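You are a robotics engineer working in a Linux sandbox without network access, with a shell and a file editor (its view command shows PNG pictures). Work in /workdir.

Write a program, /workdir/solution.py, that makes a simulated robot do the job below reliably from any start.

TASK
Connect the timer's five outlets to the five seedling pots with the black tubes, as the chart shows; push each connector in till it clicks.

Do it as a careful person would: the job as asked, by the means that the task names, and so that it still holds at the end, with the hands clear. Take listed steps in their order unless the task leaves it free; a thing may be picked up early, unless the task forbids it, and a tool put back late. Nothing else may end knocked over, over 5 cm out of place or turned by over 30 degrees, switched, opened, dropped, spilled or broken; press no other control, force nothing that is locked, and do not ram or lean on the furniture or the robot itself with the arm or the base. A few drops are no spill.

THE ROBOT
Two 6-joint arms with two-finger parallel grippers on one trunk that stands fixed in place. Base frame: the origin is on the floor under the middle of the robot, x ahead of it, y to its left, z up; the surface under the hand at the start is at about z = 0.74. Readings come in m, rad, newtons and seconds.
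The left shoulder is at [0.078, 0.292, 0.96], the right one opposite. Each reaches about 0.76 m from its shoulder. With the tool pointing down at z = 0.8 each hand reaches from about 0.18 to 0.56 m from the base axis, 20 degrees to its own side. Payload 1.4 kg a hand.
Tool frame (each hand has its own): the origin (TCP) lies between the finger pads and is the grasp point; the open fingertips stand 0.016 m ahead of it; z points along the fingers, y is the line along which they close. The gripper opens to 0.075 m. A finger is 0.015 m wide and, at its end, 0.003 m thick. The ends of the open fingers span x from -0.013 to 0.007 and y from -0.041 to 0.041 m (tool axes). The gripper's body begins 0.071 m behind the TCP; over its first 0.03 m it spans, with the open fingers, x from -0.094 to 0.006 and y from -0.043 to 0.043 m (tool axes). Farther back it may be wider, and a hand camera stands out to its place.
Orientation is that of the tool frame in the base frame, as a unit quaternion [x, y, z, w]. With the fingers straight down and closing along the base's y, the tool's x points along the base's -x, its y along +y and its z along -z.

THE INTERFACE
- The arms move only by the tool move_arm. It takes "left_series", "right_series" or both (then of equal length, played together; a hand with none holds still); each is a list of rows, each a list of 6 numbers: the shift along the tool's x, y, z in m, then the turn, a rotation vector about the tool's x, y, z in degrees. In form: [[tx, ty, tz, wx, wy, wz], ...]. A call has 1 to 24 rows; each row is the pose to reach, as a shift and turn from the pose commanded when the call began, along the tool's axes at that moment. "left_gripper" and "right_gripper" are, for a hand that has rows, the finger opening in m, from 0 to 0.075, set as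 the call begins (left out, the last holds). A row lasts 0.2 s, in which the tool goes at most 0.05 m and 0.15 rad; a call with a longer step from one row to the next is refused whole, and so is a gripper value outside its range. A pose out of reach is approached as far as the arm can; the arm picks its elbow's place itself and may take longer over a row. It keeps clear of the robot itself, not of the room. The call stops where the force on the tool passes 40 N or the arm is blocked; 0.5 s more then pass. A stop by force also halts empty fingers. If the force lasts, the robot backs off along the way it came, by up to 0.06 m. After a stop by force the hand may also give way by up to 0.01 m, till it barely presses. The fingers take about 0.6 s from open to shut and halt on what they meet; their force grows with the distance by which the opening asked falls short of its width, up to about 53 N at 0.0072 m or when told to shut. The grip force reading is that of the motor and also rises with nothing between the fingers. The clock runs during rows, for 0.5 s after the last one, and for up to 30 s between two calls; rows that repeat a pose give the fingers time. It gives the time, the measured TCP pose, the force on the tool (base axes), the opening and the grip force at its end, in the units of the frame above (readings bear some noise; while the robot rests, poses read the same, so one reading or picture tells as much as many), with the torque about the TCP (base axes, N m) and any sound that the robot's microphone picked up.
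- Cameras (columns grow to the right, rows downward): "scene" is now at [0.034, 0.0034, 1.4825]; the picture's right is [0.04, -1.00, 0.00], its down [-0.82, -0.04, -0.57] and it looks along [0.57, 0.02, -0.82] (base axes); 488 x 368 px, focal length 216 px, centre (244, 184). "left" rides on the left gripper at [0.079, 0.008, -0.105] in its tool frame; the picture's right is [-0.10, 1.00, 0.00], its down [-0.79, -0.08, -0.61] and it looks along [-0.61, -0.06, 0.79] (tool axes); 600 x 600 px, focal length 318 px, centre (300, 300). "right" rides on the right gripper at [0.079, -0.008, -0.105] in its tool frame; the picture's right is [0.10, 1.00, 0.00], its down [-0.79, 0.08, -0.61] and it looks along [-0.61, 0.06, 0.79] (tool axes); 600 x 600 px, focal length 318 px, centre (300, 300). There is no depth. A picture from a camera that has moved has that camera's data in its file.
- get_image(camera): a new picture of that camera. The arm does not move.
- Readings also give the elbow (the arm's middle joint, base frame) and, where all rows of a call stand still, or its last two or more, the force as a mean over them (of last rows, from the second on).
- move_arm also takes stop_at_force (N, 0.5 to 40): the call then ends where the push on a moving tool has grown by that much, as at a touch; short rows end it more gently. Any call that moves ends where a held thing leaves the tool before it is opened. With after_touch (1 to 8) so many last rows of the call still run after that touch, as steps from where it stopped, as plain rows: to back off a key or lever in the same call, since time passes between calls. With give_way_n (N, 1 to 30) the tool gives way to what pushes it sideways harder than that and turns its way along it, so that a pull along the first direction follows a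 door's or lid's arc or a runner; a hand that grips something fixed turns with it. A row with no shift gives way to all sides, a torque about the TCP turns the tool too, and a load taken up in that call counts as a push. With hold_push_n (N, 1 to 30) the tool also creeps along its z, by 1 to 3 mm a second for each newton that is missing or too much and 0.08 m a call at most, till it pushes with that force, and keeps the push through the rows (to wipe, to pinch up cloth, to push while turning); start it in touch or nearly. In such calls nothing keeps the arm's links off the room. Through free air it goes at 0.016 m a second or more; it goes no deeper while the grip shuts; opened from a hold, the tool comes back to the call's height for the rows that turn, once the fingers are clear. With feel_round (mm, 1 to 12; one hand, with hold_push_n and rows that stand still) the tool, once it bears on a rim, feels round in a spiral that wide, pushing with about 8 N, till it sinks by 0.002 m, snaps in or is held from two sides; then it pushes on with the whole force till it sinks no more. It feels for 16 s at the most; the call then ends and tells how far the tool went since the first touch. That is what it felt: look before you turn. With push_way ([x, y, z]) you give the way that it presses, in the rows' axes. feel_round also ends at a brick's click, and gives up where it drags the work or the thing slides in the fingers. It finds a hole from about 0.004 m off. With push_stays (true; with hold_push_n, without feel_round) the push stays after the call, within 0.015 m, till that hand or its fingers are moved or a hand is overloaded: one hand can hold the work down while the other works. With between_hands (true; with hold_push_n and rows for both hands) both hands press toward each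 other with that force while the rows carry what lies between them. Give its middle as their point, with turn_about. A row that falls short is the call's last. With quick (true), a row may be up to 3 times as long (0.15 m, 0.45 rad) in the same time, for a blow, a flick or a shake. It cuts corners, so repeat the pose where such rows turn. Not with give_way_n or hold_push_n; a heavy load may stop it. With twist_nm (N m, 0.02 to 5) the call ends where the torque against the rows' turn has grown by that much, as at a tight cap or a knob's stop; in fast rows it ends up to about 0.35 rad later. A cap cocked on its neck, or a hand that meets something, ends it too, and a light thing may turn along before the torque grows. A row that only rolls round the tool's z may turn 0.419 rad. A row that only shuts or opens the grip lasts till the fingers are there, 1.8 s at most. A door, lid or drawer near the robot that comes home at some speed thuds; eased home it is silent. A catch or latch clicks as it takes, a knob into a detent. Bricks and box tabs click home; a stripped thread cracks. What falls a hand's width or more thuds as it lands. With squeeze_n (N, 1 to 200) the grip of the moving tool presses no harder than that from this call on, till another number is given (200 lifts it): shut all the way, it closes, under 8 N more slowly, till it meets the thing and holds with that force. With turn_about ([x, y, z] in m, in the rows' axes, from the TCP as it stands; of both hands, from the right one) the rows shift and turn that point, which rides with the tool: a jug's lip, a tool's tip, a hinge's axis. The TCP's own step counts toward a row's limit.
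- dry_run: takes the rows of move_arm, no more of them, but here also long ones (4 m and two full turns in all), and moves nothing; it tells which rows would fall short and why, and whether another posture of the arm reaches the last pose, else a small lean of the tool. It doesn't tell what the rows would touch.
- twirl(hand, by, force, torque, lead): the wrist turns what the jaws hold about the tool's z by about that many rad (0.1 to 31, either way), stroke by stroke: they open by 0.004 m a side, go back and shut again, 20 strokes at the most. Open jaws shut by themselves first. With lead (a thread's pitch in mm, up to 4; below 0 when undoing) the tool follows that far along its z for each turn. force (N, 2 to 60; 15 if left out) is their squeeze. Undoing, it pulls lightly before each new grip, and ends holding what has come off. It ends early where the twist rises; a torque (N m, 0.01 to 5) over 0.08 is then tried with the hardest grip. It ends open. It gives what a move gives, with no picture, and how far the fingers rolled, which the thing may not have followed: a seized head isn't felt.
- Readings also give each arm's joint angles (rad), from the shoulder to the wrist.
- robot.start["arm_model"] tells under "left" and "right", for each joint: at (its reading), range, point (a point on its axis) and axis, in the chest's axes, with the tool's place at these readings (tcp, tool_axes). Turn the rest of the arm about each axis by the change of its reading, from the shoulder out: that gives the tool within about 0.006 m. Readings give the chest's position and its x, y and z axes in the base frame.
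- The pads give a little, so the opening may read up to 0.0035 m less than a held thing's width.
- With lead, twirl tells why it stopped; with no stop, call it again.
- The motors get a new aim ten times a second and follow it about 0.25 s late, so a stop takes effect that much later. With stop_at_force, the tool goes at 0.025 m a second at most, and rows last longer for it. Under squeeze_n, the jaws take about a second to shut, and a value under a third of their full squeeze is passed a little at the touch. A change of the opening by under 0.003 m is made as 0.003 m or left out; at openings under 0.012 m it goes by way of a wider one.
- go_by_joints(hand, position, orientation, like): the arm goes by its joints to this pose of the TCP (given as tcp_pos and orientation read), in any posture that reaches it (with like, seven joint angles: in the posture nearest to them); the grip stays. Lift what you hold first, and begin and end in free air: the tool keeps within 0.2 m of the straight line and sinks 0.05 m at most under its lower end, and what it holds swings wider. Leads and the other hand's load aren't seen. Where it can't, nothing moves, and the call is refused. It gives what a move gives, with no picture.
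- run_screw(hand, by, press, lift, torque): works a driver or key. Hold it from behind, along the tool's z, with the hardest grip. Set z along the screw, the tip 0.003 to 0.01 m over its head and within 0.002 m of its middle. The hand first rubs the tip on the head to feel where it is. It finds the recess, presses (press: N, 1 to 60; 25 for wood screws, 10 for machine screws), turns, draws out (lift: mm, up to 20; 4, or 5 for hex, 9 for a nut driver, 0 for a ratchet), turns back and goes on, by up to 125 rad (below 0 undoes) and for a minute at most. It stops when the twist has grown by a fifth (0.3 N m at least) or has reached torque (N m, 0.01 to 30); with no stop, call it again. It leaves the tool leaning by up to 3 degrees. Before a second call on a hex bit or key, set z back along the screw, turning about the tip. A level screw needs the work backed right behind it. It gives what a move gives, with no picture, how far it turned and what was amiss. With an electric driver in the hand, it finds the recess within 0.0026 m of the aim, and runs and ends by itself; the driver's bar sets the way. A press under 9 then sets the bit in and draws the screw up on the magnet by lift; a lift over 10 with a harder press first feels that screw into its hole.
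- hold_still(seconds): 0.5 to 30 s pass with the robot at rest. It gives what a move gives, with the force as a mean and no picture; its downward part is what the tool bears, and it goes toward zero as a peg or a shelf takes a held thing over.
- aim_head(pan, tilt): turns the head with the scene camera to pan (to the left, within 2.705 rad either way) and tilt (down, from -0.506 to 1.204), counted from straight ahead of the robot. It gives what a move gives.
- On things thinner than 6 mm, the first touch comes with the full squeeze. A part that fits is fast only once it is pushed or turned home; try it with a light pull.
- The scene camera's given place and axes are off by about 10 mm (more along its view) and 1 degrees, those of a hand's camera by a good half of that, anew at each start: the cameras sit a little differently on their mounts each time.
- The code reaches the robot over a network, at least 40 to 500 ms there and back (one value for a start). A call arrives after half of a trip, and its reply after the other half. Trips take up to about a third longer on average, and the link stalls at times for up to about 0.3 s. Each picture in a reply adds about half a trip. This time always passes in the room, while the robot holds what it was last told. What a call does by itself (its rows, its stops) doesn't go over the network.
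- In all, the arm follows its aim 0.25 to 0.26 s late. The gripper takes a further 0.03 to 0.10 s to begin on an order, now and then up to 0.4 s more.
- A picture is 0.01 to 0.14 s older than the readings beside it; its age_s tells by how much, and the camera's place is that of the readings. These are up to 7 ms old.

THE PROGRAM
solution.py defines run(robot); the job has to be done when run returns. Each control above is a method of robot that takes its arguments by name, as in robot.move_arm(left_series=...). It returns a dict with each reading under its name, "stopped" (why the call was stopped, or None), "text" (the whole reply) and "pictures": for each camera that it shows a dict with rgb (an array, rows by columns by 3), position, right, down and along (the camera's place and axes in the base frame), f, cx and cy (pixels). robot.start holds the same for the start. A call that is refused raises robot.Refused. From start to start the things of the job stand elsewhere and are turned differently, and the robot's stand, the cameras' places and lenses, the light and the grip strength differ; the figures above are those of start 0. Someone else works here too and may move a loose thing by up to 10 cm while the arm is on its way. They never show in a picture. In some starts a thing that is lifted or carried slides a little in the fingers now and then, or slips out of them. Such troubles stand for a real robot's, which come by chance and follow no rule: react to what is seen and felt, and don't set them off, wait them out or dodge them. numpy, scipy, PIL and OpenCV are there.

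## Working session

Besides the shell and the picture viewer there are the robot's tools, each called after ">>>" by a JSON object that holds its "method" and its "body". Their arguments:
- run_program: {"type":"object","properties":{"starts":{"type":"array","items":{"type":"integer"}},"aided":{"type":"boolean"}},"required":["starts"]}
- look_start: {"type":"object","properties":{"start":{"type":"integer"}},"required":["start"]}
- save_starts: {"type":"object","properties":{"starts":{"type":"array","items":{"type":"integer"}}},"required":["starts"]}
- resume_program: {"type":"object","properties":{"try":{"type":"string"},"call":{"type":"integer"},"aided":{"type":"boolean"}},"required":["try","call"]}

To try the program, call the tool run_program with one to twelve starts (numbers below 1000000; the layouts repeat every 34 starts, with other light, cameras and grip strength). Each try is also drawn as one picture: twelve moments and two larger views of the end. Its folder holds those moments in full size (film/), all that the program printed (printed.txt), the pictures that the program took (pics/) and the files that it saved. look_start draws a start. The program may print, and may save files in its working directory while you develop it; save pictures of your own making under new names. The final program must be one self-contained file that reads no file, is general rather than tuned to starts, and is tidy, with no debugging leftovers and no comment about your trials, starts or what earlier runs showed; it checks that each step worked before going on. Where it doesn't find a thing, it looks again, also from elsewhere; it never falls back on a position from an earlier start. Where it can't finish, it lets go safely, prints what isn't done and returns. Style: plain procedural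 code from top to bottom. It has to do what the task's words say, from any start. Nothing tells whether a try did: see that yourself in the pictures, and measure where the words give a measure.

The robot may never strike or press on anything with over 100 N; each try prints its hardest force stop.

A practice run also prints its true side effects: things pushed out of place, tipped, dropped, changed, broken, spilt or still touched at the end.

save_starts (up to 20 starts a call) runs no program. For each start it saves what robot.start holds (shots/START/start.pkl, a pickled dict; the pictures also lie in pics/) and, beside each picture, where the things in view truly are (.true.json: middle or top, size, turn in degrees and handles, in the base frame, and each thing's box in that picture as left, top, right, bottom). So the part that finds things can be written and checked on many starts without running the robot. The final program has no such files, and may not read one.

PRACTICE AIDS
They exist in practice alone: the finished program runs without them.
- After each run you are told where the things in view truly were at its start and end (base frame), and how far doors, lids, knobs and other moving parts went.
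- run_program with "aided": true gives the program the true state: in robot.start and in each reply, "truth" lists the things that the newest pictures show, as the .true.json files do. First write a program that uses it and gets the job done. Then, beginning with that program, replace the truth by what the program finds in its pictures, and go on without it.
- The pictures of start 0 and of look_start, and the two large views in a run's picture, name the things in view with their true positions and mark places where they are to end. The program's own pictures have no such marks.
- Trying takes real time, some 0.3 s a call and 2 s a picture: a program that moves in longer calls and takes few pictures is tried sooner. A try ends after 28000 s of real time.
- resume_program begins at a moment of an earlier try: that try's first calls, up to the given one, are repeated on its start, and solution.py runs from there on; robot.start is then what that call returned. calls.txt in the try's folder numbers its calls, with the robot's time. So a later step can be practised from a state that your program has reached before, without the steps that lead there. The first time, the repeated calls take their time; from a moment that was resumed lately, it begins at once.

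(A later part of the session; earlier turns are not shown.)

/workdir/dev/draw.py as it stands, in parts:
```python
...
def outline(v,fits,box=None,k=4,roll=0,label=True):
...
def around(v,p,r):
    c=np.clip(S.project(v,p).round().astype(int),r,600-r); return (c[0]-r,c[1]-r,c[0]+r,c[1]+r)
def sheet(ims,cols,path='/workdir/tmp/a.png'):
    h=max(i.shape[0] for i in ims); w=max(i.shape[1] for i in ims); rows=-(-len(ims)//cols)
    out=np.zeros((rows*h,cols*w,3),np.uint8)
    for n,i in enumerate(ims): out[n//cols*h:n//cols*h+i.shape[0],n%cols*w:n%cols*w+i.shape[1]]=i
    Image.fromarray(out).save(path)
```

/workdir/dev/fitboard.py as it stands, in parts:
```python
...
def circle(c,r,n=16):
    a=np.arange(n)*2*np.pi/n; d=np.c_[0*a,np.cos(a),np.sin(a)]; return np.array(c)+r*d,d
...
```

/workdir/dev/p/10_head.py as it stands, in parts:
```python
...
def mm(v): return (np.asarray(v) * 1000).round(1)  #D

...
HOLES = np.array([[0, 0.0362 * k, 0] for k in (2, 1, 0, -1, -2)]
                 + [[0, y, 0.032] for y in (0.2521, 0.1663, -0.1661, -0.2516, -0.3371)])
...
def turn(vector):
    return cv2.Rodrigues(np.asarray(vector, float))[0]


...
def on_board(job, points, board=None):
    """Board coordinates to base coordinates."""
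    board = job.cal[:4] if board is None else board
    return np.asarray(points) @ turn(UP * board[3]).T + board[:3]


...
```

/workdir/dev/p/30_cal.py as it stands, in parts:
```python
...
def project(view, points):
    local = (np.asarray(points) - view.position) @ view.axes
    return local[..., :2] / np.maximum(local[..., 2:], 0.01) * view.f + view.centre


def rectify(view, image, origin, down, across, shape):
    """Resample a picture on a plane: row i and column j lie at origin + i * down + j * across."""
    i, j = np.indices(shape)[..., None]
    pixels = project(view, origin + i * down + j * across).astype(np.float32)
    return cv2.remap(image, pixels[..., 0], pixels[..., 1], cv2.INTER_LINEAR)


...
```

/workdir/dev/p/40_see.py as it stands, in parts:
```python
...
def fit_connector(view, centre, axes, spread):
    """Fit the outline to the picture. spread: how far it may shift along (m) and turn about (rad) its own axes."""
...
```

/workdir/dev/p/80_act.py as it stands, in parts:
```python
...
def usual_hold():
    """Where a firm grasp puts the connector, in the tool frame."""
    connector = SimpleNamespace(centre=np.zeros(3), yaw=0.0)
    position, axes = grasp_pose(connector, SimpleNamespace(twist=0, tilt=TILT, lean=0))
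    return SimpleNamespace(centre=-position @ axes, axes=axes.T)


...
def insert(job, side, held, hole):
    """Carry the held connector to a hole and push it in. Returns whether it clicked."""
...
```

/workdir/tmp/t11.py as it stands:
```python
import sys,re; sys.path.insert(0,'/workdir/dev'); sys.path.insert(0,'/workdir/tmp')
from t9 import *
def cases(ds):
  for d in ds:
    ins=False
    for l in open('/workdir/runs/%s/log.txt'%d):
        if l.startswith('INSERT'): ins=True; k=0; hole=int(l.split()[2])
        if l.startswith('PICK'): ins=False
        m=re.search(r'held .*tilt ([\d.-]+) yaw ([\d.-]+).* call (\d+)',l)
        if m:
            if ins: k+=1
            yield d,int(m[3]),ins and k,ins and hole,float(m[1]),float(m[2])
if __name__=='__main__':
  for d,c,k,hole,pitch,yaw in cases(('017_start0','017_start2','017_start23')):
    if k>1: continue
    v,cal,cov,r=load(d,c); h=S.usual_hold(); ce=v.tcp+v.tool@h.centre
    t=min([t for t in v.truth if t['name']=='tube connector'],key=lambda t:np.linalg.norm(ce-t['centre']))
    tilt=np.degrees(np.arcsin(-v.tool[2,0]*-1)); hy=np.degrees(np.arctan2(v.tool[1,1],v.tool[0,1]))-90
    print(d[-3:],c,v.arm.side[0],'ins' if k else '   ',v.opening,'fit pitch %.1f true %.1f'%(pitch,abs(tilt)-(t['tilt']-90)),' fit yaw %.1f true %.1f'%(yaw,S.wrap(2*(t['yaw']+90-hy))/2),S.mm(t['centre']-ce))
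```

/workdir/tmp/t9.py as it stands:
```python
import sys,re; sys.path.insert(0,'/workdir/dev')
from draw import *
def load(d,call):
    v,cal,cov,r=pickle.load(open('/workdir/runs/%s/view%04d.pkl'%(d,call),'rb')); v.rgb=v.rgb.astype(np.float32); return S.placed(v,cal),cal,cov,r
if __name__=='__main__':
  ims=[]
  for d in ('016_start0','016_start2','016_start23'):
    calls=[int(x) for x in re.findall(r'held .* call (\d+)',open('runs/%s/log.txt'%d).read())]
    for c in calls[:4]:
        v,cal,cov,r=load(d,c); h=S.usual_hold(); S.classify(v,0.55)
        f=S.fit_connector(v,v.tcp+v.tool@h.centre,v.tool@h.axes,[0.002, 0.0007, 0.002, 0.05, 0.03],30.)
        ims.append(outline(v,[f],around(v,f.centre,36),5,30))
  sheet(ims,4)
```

View /workdir/tmp/a.png

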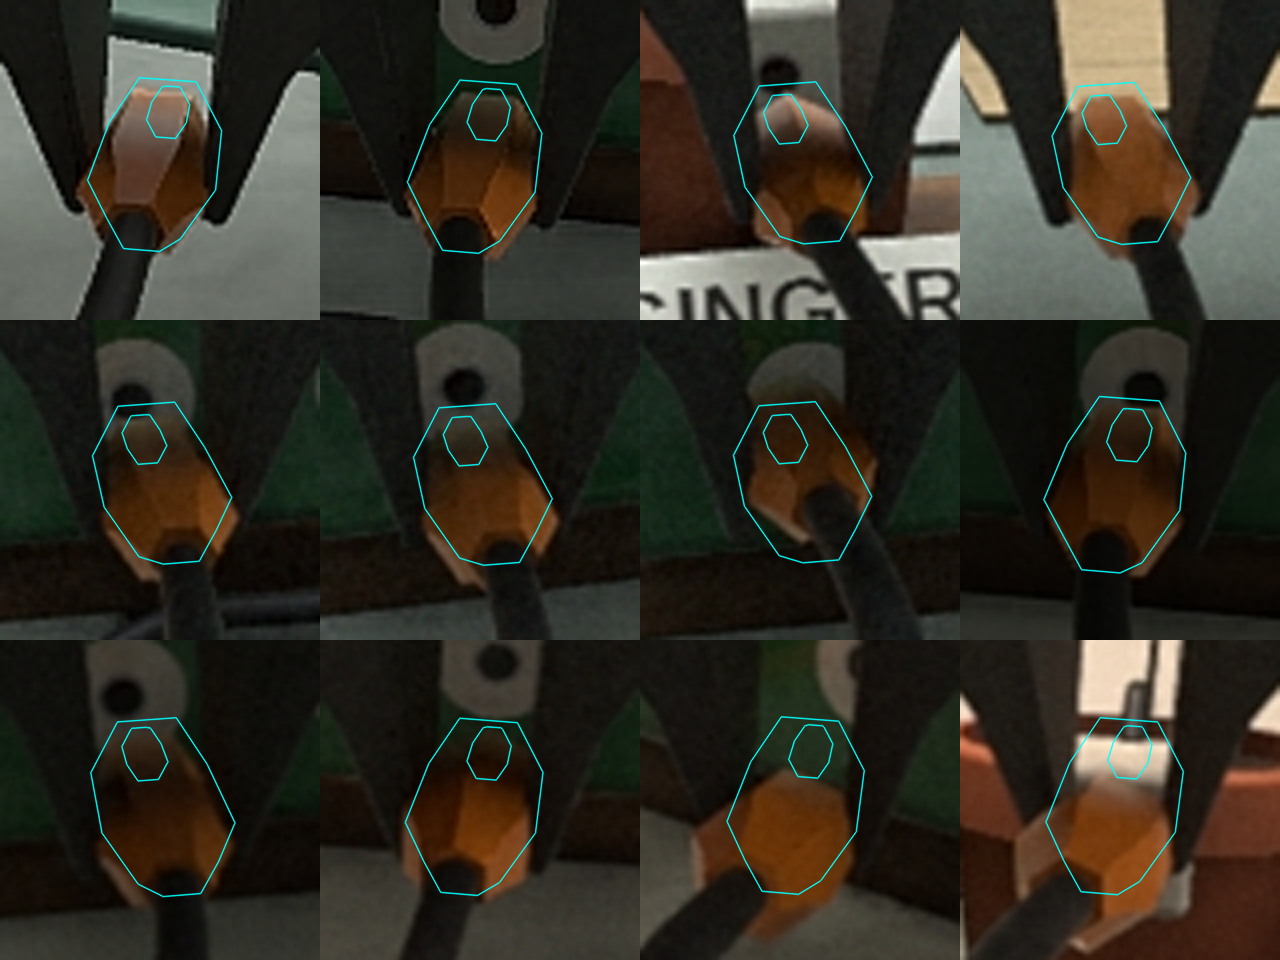

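```bash
cd /workdir && cp -r dev/p dev/p_v1 && cat > tmp/t13.py <<'E'
import sys; sys.path.insert(0,'/workdir/tmp')
from t11 import *
def fit_held(view, centre, axes):
    rgb = cv2.GaussianBlur(view.rgb / view.arm.gray, (0, 0), 0.5)
    tint = (rgb[..., 0] - rgb[..., 2]) / (rgb.sum(2) + 0.15)
    view.orange = np.clip((tint - 0.12) / 0.2, 0, 1)
    view.weight = np.ones_like(tint)
    ends = S.project(view, centre + np.outer([-0.019, -0.03, 0.0], axes[:, 0])).round().astype(int)
    cv2.line(view.weight, tuple(map(int, ends[0])), tuple(map(int, ends[1])), 0, 18)
    view.weight[ends[2,1]+4:] = 0
    fits = [S.fit_connector(view, centre, axes @ S.turn(roll * S.FORWARD), [0.001, 0.0007, 0.001, 0.05, 0, 0]) for roll in (0, 0.52)]
    return min(fits, key=lambda fit: fit.misfit)
ims=[]
for d,c,k,hole,pitch,yaw in cases(('017_start0','017_start2','017_start23')):
    if k>1: continue
    v,cal,cov,r=load(d,c); h=S.usual_hold(); ce=v.tcp+v.tool@h.centre; ax=v.tool@h.axes
    f=fit_held(v,ce,ax); sh=(f.centre-ce)@ax; ray=(ce+0.023*ax[:,0]-v.position)@ax; 
    print(d[-3:],c,v.arm.side[0],'ins' if k else '   ',v.opening,S.mm(sh),'normal %.1f'%(1000*(sh[2]-sh[0]*ray[2]/ray[0])),'roll %.0f'%np.degrees(np.arcsin((ax.T@f.axes)[2,1])),'sc %.2f sp %.2f'%(f.score,f.spill))
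    if (d[9:],c) in [('0',34),('0',43),('0',71),('0',152),('0',173),('0',284),('0',638),('2',45),('2',147),('23',206),('23',483),('23',487)]:
        ims.append(outline(v,[f],around(v,ce,32),3)); v.rgb=np.dstack([v.orange*255]*3)*(0.3+0.7*v.weight[...,None]); ims.append(outline(v,[f],around(v,ce,32),3))
sheet(ims,6)
E
python3 tmp/t13.py
```

```text
rt0 34 r     0.0126 [-0.6  1.1 -0.5] normal -0.7 roll 2 sc 0.23 sp 0.01
rt0 43 r ins 0.0126 [-1. -0. -1.] normal -1.3 roll 3 sc 0.43 sp 0.02
rt0 65 l     0.0109 [ 0.3 -0.6 -0.8] normal -0.7 roll 24 sc 0.31 sp 0.01
rt0 71 l ins 0.0109 [-0.4 -0.6 -1.5] normal -1.6 roll 27 sc 0.28 sp 0.10
rt0 152 l     0.0126 [-0.7 -0.8 -1. ] normal -1.2 roll -3 sc 0.38 sp 0.02
rt0 164 l     0.0126 [-0.8 -0.8 -1.5] normal -1.7 roll -3 sc 0.37 sp 0.02
rt0 173 l ins 0.0126 [-2.2 -0.9 -2.3] normal -2.9 roll -4 sc 0.41 sp 0.12
rt0 266 l     0.0126 [-0.8 -1.  -1. ] normal -1.2 roll -3 sc 0.37 sp 0.02
rt0 284 l ins 0.0126 [-2.2 -1.  -2.3] normal -2.9 roll -4 sc 0.41 sp 0.12
rt0 381 l     0.0126 [-0.7 -0.9 -0.8] normal -1.0 roll -2 sc 0.37 sp 0.02
rt0 393 l     0.0118 [-2.  -1.  -1.3] normal -1.8 roll 32 sc 0.39 sp 0.05
rt0 420 l     0.0126 [-0.4 -1.1 -0.5] normal -0.6 roll -1 sc 0.34 sp 0.01
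rt0 432 l     0.0126 [ 0.3 -0.9  0.4] normal 0.5 roll -1 sc 0.33 sp 0.03
rt0 443 l ins 0.0126 [ 0.2 -0.7  0.8] normal 0.8 roll 29 sc 0.35 sp 0.03
rt0 543 r     0.0123 [-3.7  0.6 -4. ] normal -5.2 roll -1 sc 0.43 sp 0.07
rt0 555 r     0.0126 [-0.5 -0.1 -1.2] normal -1.3 roll 31 sc 0.24 sp 0.04
rt0 564 r ins 0.0126 [-1.3  0.2 -2.1] normal -2.5 roll 2 sc 0.41 sp 0.02
rt0 630 l     0.012 [ 0.6 -1.4  2.3] normal 2.5 roll -3 sc 0.26 sp 0.02
rt0 638 l ins 0.012 [ 0.1 -0.9  1.5] normal 1.5 roll -2 sc 0.24 sp 0.02
rt2 34 r     0.0125 [-0.   0.7  0.6] normal 0.6 roll 1 sc 0.23 sp 0.01
rt2 45 r ins 0.0125 [-1.4  0.1 -1.4] normal -1.8 roll 1 sc 0.42 sp 0.10
rt2 90 l     0.012 [ 0.1 -0.5 -0.6] normal -0.5 roll 2 sc 0.36 sp 0.01
rt2 96 l ins 0.012 [-0.2 -0.4 -0.8] normal -0.9 roll 1 sc 0.38 sp 0.03
rt2 138 l     0.0125 [-0.5 -0.4 -0.9] normal -1.0 roll -2 sc 0.41 sp 0.02
rt2 147 l ins 0.0125 [-1.1 -0.5 -1.8] normal -2.1 roll -2 sc 0.43 sp 0.08
t23 34 r     0.0124 [-1.   0.6 -1.2] normal -1.5 roll 2 sc 0.24 sp 0.02
t23 43 r ins 0.0124 [-2.   0.3 -2.4] normal -3.0 roll 4 sc 0.42 sp 0.12
t23 121 r     0.0124 [-1.1  0.5 -1.8] normal -2.2 roll 2 sc 0.14 sp 0.04
t23 130 r ins 0.0124 [-2.7  0.3 -2.4] normal -3.3 roll 3 sc 0.45 sp 0.14
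t23 157 l     0.0109 [ 0.8 -1.   0.7] normal 0.9 roll 26 sc 0.32 sp 0.01
t23 170 l ins 0.0109 [ 0.8 -0.2  0.5] normal 0.8 roll 27 sc 0.31 sp 0.03
t23 200 r     0.0109 [0.5 0.6 0.3] normal 0.5 roll 29 sc 0.34 sp 0.04
t23 206 r ins 0.0109 [-1.4 -0.1 -0.7] normal -1.1 roll 26 sc 0.42 sp 0.04
t23 260 r     0.0124 [-0.2  0.5 -0.5] normal -0.6 roll 1 sc 0.11 sp 0.02
t23 266 r ins 0.0124 [-2.5  0.2 -1.9] normal -2.7 roll 1 sc 0.42 sp 0.12
t23 324 l     0.0124 [ 0.2 -0.8  0.7] normal 0.7 roll 27 sc 0.34 sp 0.01
t23 333 l ins 0.0124 [ 0.1 -0.2 -0.2] normal -0.1 roll 29 sc 0.37 sp 0.06
t23 353 r     0.0111 [-1.   1.5 -0.3] normal -0.6 roll 3 sc 0.38 sp 0.06
t23 359 r ins 0.0111 [-3.1  0.4 -2.9] normal -3.9 roll 4 sc 0.46 sp 0.07
t23 371 r     0.0109 [-0.6 -0.  -0.6] normal -0.7 roll 27 sc 0.38 sp 0.03
t23 383 r     0.0109 [-1.  -0.5 -1.4] normal -1.7 roll 27 sc 0.38 sp 0.03
t23 389 r ins 0.0109 [-2.   0.2 -2.1] normal -2.8 roll 26 sc 0.45 sp 0.03
t23 417 r     0.0107 [-0.7 -0.4 -0.7] normal -0.9 roll 27 sc 0.38 sp 0.03
t23 429 r     0.0109 [-0.3 -0.4 -0.3] normal -0.4 roll 27 sc 0.36 sp 0.02
t23 435 r ins 0.0109 [-0.7  0.1 -0.5] normal -0.7 roll 28 sc 0.39 sp 0.03
t23 483 r     0.0109 [-2.9  0.4 -2.7] normal -3.6 roll 4 sc 0.42 sp 0.12
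t23 487 r ins 0.0107 [-1.4  0.  -3.5] normal -3.9 roll 1 sc 0.23 sp 0.19
t23 511 r     0.0107 [-4.2 -0.1 -4.2] normal -5.6 roll 3 sc 0.44 sp 0.25
t23 525 r     0.0109 [-3.5  0.7 -4.2] normal -5.3 roll 2 sc 0.41 sp 0.07
t23 539 r     0.0109 [-4.8  0.9 -3.5] normal -5.1 roll 26 sc 0.47 sp 0.09
t23 553 r     0.0111 [-0.7  0.6  0.1] normal -0.2 roll 3 sc 0.40 sp 0.03
t23 559 r ins 0.0111 [-1.6  0.8 -0.1] normal -0.7 roll 3 sc 0.37 sp 0.14
t23 573 r     0.0113 [-2.3  0.4 -5.8] normal -6.5 roll -3 sc 0.22 sp 0.11
```

View /workdir/tmp/a.png

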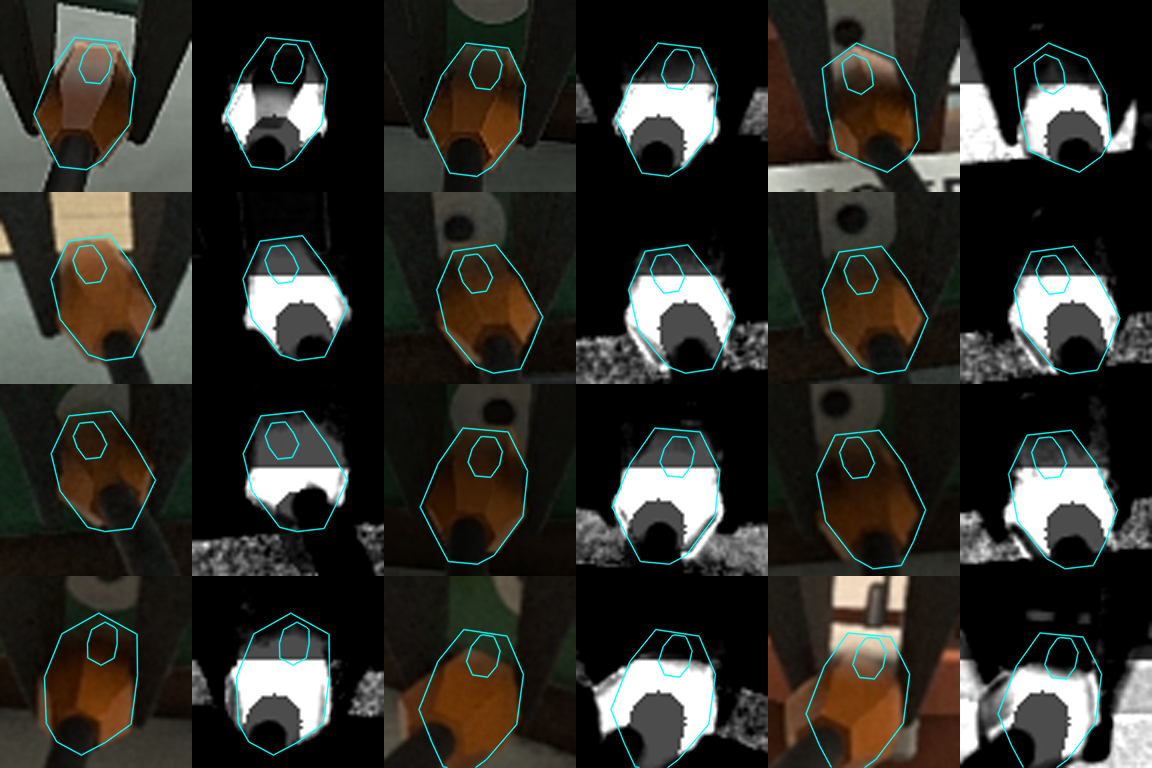

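```bash
cd /workdir && cat > tmp/t14.py <<'E'
import sys; sys.path.insert(0,'/workdir/tmp')
from t11 import *
def find_root(view, centre, axes):
    step=0.0002
    tint = view.rgb @ ([1, 0, -1] / view.arm.gray).astype(np.float32)
    origin = centre + axes @ [-0.019, 0.008, 0.013]
    face = S.rectify(view, tint, origin, -step*axes[:,2], -step*axes[:,1], (131, 81))
    i, j = np.indices((61, 61)) - 30
    r = np.hypot(i, j) * step
    upper = i < 0.3*np.abs(j)
    ring, core = upper & (r > 0.0033) & (r < 0.0048), (r < 0.0026)
    a, b = (cv2.filter2D(face, -1, m / m.sum()) for m in (ring, core))
    score = ((a - b) / (np.abs(a) + np.abs(b) + 0.1))[15:-15, 25:-25]
    row, col = np.unravel_index(score.argmax(), score.shape)
    return np.array([0, 0.008 - (col+25)*step, 0.013 - (row+15)*step]), score.max(), face
off={'017_start0':(0.505,),'017_start2':(0.4543,),'017_start23':(0.505,)}
ims=[]
for d,c,k,hole,pitch,yaw in cases(('017_start0','017_start2','017_start23')):
    if k>1: continue
    v,cal,cov,r=load(d,c); h=S.usual_hold(); ce=v.tcp+v.tool@h.centre; ax=v.tool@h.axes
    sh,sc,face=find_root(v,ce,ax)
    t=min([t for t in v.truth if t['name']=='tube connector'],key=lambda t:np.linalg.norm(ce-t['centre']))
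    if not k:
        g=[l for l in open('runs/%s/log.txt'%d).read().split('call %d\n'%c)[0].split('\n') if l.startswith('   grip')][-1]
        print('\n',d[-3:],c,v.arm.side[0],re.sub(' +',' ',g),'root',S.mm(sh[1:]),'%.2f'%sc,end='')
    else:
        job=NS(cal=cal); hb=S.on_board(job,S.HOLES[hole])
        print(' | ins',hole,S.mm(sh[1:]),'%.2f'%sc,'true dx %.1f dz %.1f'%(1000*(t['centre'][0]-ce[0]-(off[d][0]-hb[0])),1000*(t['centre'][2]-ce[2]-(0.776-cal[2]))),end='')
    im=np.clip(face/face.max()*255,0,255).astype(np.uint8); im=cv2.cvtColor(im,cv2.COLOR_GRAY2RGB); cv2.circle(im,(int(round((0.008-sh[1])/0.0002)),int(round((0.013-sh[2])/0.0002))),15,(255,0,0),1); ims.append(im)
sheet(ims,14)
E
python3 tmp/t14.py
```

```text
 rt0 34 r  grip 0.0126 at [0.9 1.5 0.4] root [ 1.  -2.2] 0.64 | ins 3 [ 0.2 -2.4] 0.68 true dx -5.1 dz -1.5
 rt0 65 l  grip 0.0109 at [-0.2 2. 1.3] root [-0.6 -3.4] 0.61 | ins 6 [-0.6 -3. ] 0.68 true dx 3.9 dz -3.6
 rt0 152 l  grip 0.0126 at [ 0.4 -3.1 0.5] root [-1.4 -3.6] 0.64
 rt0 164 l  grip 0.0126 at [ 3. -3.9 1.4] root [-0.6 -4. ] 0.63 | ins 0 [-0.4 -4. ] 0.61 true dx -2.4 dz -0.8
 rt0 266 l  grip 0.0126 at [ 1.7 -0.8 0.3] root [-1.2 -3.6] 0.65 | ins 0 [-0.6 -3.6] 0.68 true dx -3.5 dz -1.0
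 rt0 381 l  grip 0.0126 at [ 0.5 -0.4 0.5] root [-1.2 -3.2] 0.58
 rt0 393 l  grip 0.0118 at [4.6 0.3 0.8] root [-1.8 -5.2] 0.70
 rt0 420 l  grip 0.0126 at [ 0.2 -0.5 -0.3] root [-0.8 -2.8] 0.63
 rt0 432 l  grip 0.0126 at [-2.9 -3.7 0.9] root [ 0.  -1.6] 0.67 | ins 0 [-0.2 -1.6] 0.64 true dx 3.4 dz 0.1
 rt0 543 r  grip 0.0123 at [-0. -0.7 5.1] root [ 0.8 -7.6] 0.69
 rt0 555 r  grip 0.0126 at [ 2.7 -0.4 1.5] root [ 0.6 -4.4] 0.64 | ins 7 [ 0.4 -4. ] 0.71 true dx -6.7 dz -0.8
 rt0 630 l  grip 0.0123 at [-1.6 -8.8 -0.3] root [-2.   1.4] 0.61 | ins 0 [-1.2  2. ] 0.61 true dx -2.7 dz 4.5
 rt2 34 r  grip 0.0125 at [0.6 0.1 0.8] root [ 0.4 -1.6] 0.72 | ins 3 [-0.2 -2.4] 0.72 true dx 1.1 dz -1.0
 rt2 90 l  grip 0.012 at [-0.3 -1.5 0.3] root [ 0.  -2.6] 0.62 | ins 6 [ 0.  -2.6] 0.64 true dx 0.2 dz -1.4
 rt2 138 l  grip 0.0125 at [ 1. -1.3 -0.7] root [ 0.  -3.4] 0.63 | ins 0 [ 0.2 -3.6] 0.69 true dx -0.4 dz -2.3
 t23 34 r  grip 0.0126 at [ 1.2 -0.1 1.9] root [ 0.6 -4.2] 0.62 | ins 3 [ 0.2 -4.4] 0.68 true dx -3.6 dz -1.6
 t23 121 r  grip 0.0124 at [ 2.1 -1.1 2. ] root [ 0.8 -4.8] 0.71 | ins 3 [ 0.6 -5. ] 0.68 true dx -6.2 dz -1.4
 t23 157 l  grip 0.0109 at [-0.4 -3.6 1.8] root [-0.8 -1.2] 0.65 | ins 6 [ 0.  -0.4] 0.62 true dx 2.9 dz -1.3
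 t23 200 r  grip 0.0109 at [-0.7 8.1 4.9] root [ 0.8 -2. ] 0.70 | ins 3 [ 0.6 -2.6] 0.73 true dx -6.4 dz 0.0
 t23 260 r  grip 0.0124 at [ 0.9 -0. 2.6] root [ 0.8 -2.8] 0.66 | ins 3 [ 0.4 -2.8] 0.67 true dx -4.4 dz -1.4
 t23 324 l  grip 0.0124 at [-0.5 -1.7 0.4] root [-1.  -2.4] 0.64 | ins 0 [-0.2 -2. ] 0.66 true dx 1.1 dz -1.2
 t23 353 r  grip 0.0111 at [2.9 0.7 3.6] root [ 1.  -4.6] 0.72 | ins 7 [ 0.8 -6. ] 0.72 true dx -11.1 dz 0.6
 t23 371 r  grip 0.0109 at [-0.5 1.5 4.3] root [ 0.4 -3.2] 0.72
 t23 383 r  grip 0.0109 at [1.1 2.4 1.9] root [ 0.2 -4.2] 0.69 | ins 7 [ 0.6 -4.4] 0.71 true dx -6.2 dz -0.4
 t23 417 r  grip 0.0107 at [1.6 0.4 0.9] root [ 0.4 -3.2] 0.72
 t23 429 r  grip 0.0109 at [0.3 0.6 0.2] root [ 0.8 -2.6] 0.67 | ins 7 [ 0.2 -2.4] 0.72 true dx -2.9 dz -0.3
 t23 483 r  grip 0.0111 at [16.1 -6.2 -0.9] root [-3.  -8.4] 0.56 | ins 7 [ 3.  -4.2] 0.68 true dx -19.9 dz -1.9
 t23 511 r  grip 0.0107 at [13.4 -5.6 2.9] root [  0.6 -10. ] 0.71
 t23 525 r  grip 0.0109 at [11.6 -5.1 1.3] root [ 2.8 -7. ] 0.70
 t23 539 r  grip 0.0109 at [ 8.3 -3.3 1.9] root [ 2.4 -8. ] 0.69
 t23 553 r  grip 0.0111 at [ 6.2 -4.6 -0.1] root [ 2.8 -0.6] 0.63 | ins 7 [1.6 0.2] 0.74 true dx -14.7 dz 5.4
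 t23 573 r  grip 0.0113 at [10.6 1.8 6.2] root [  1.6 -10. ] 0.63
```

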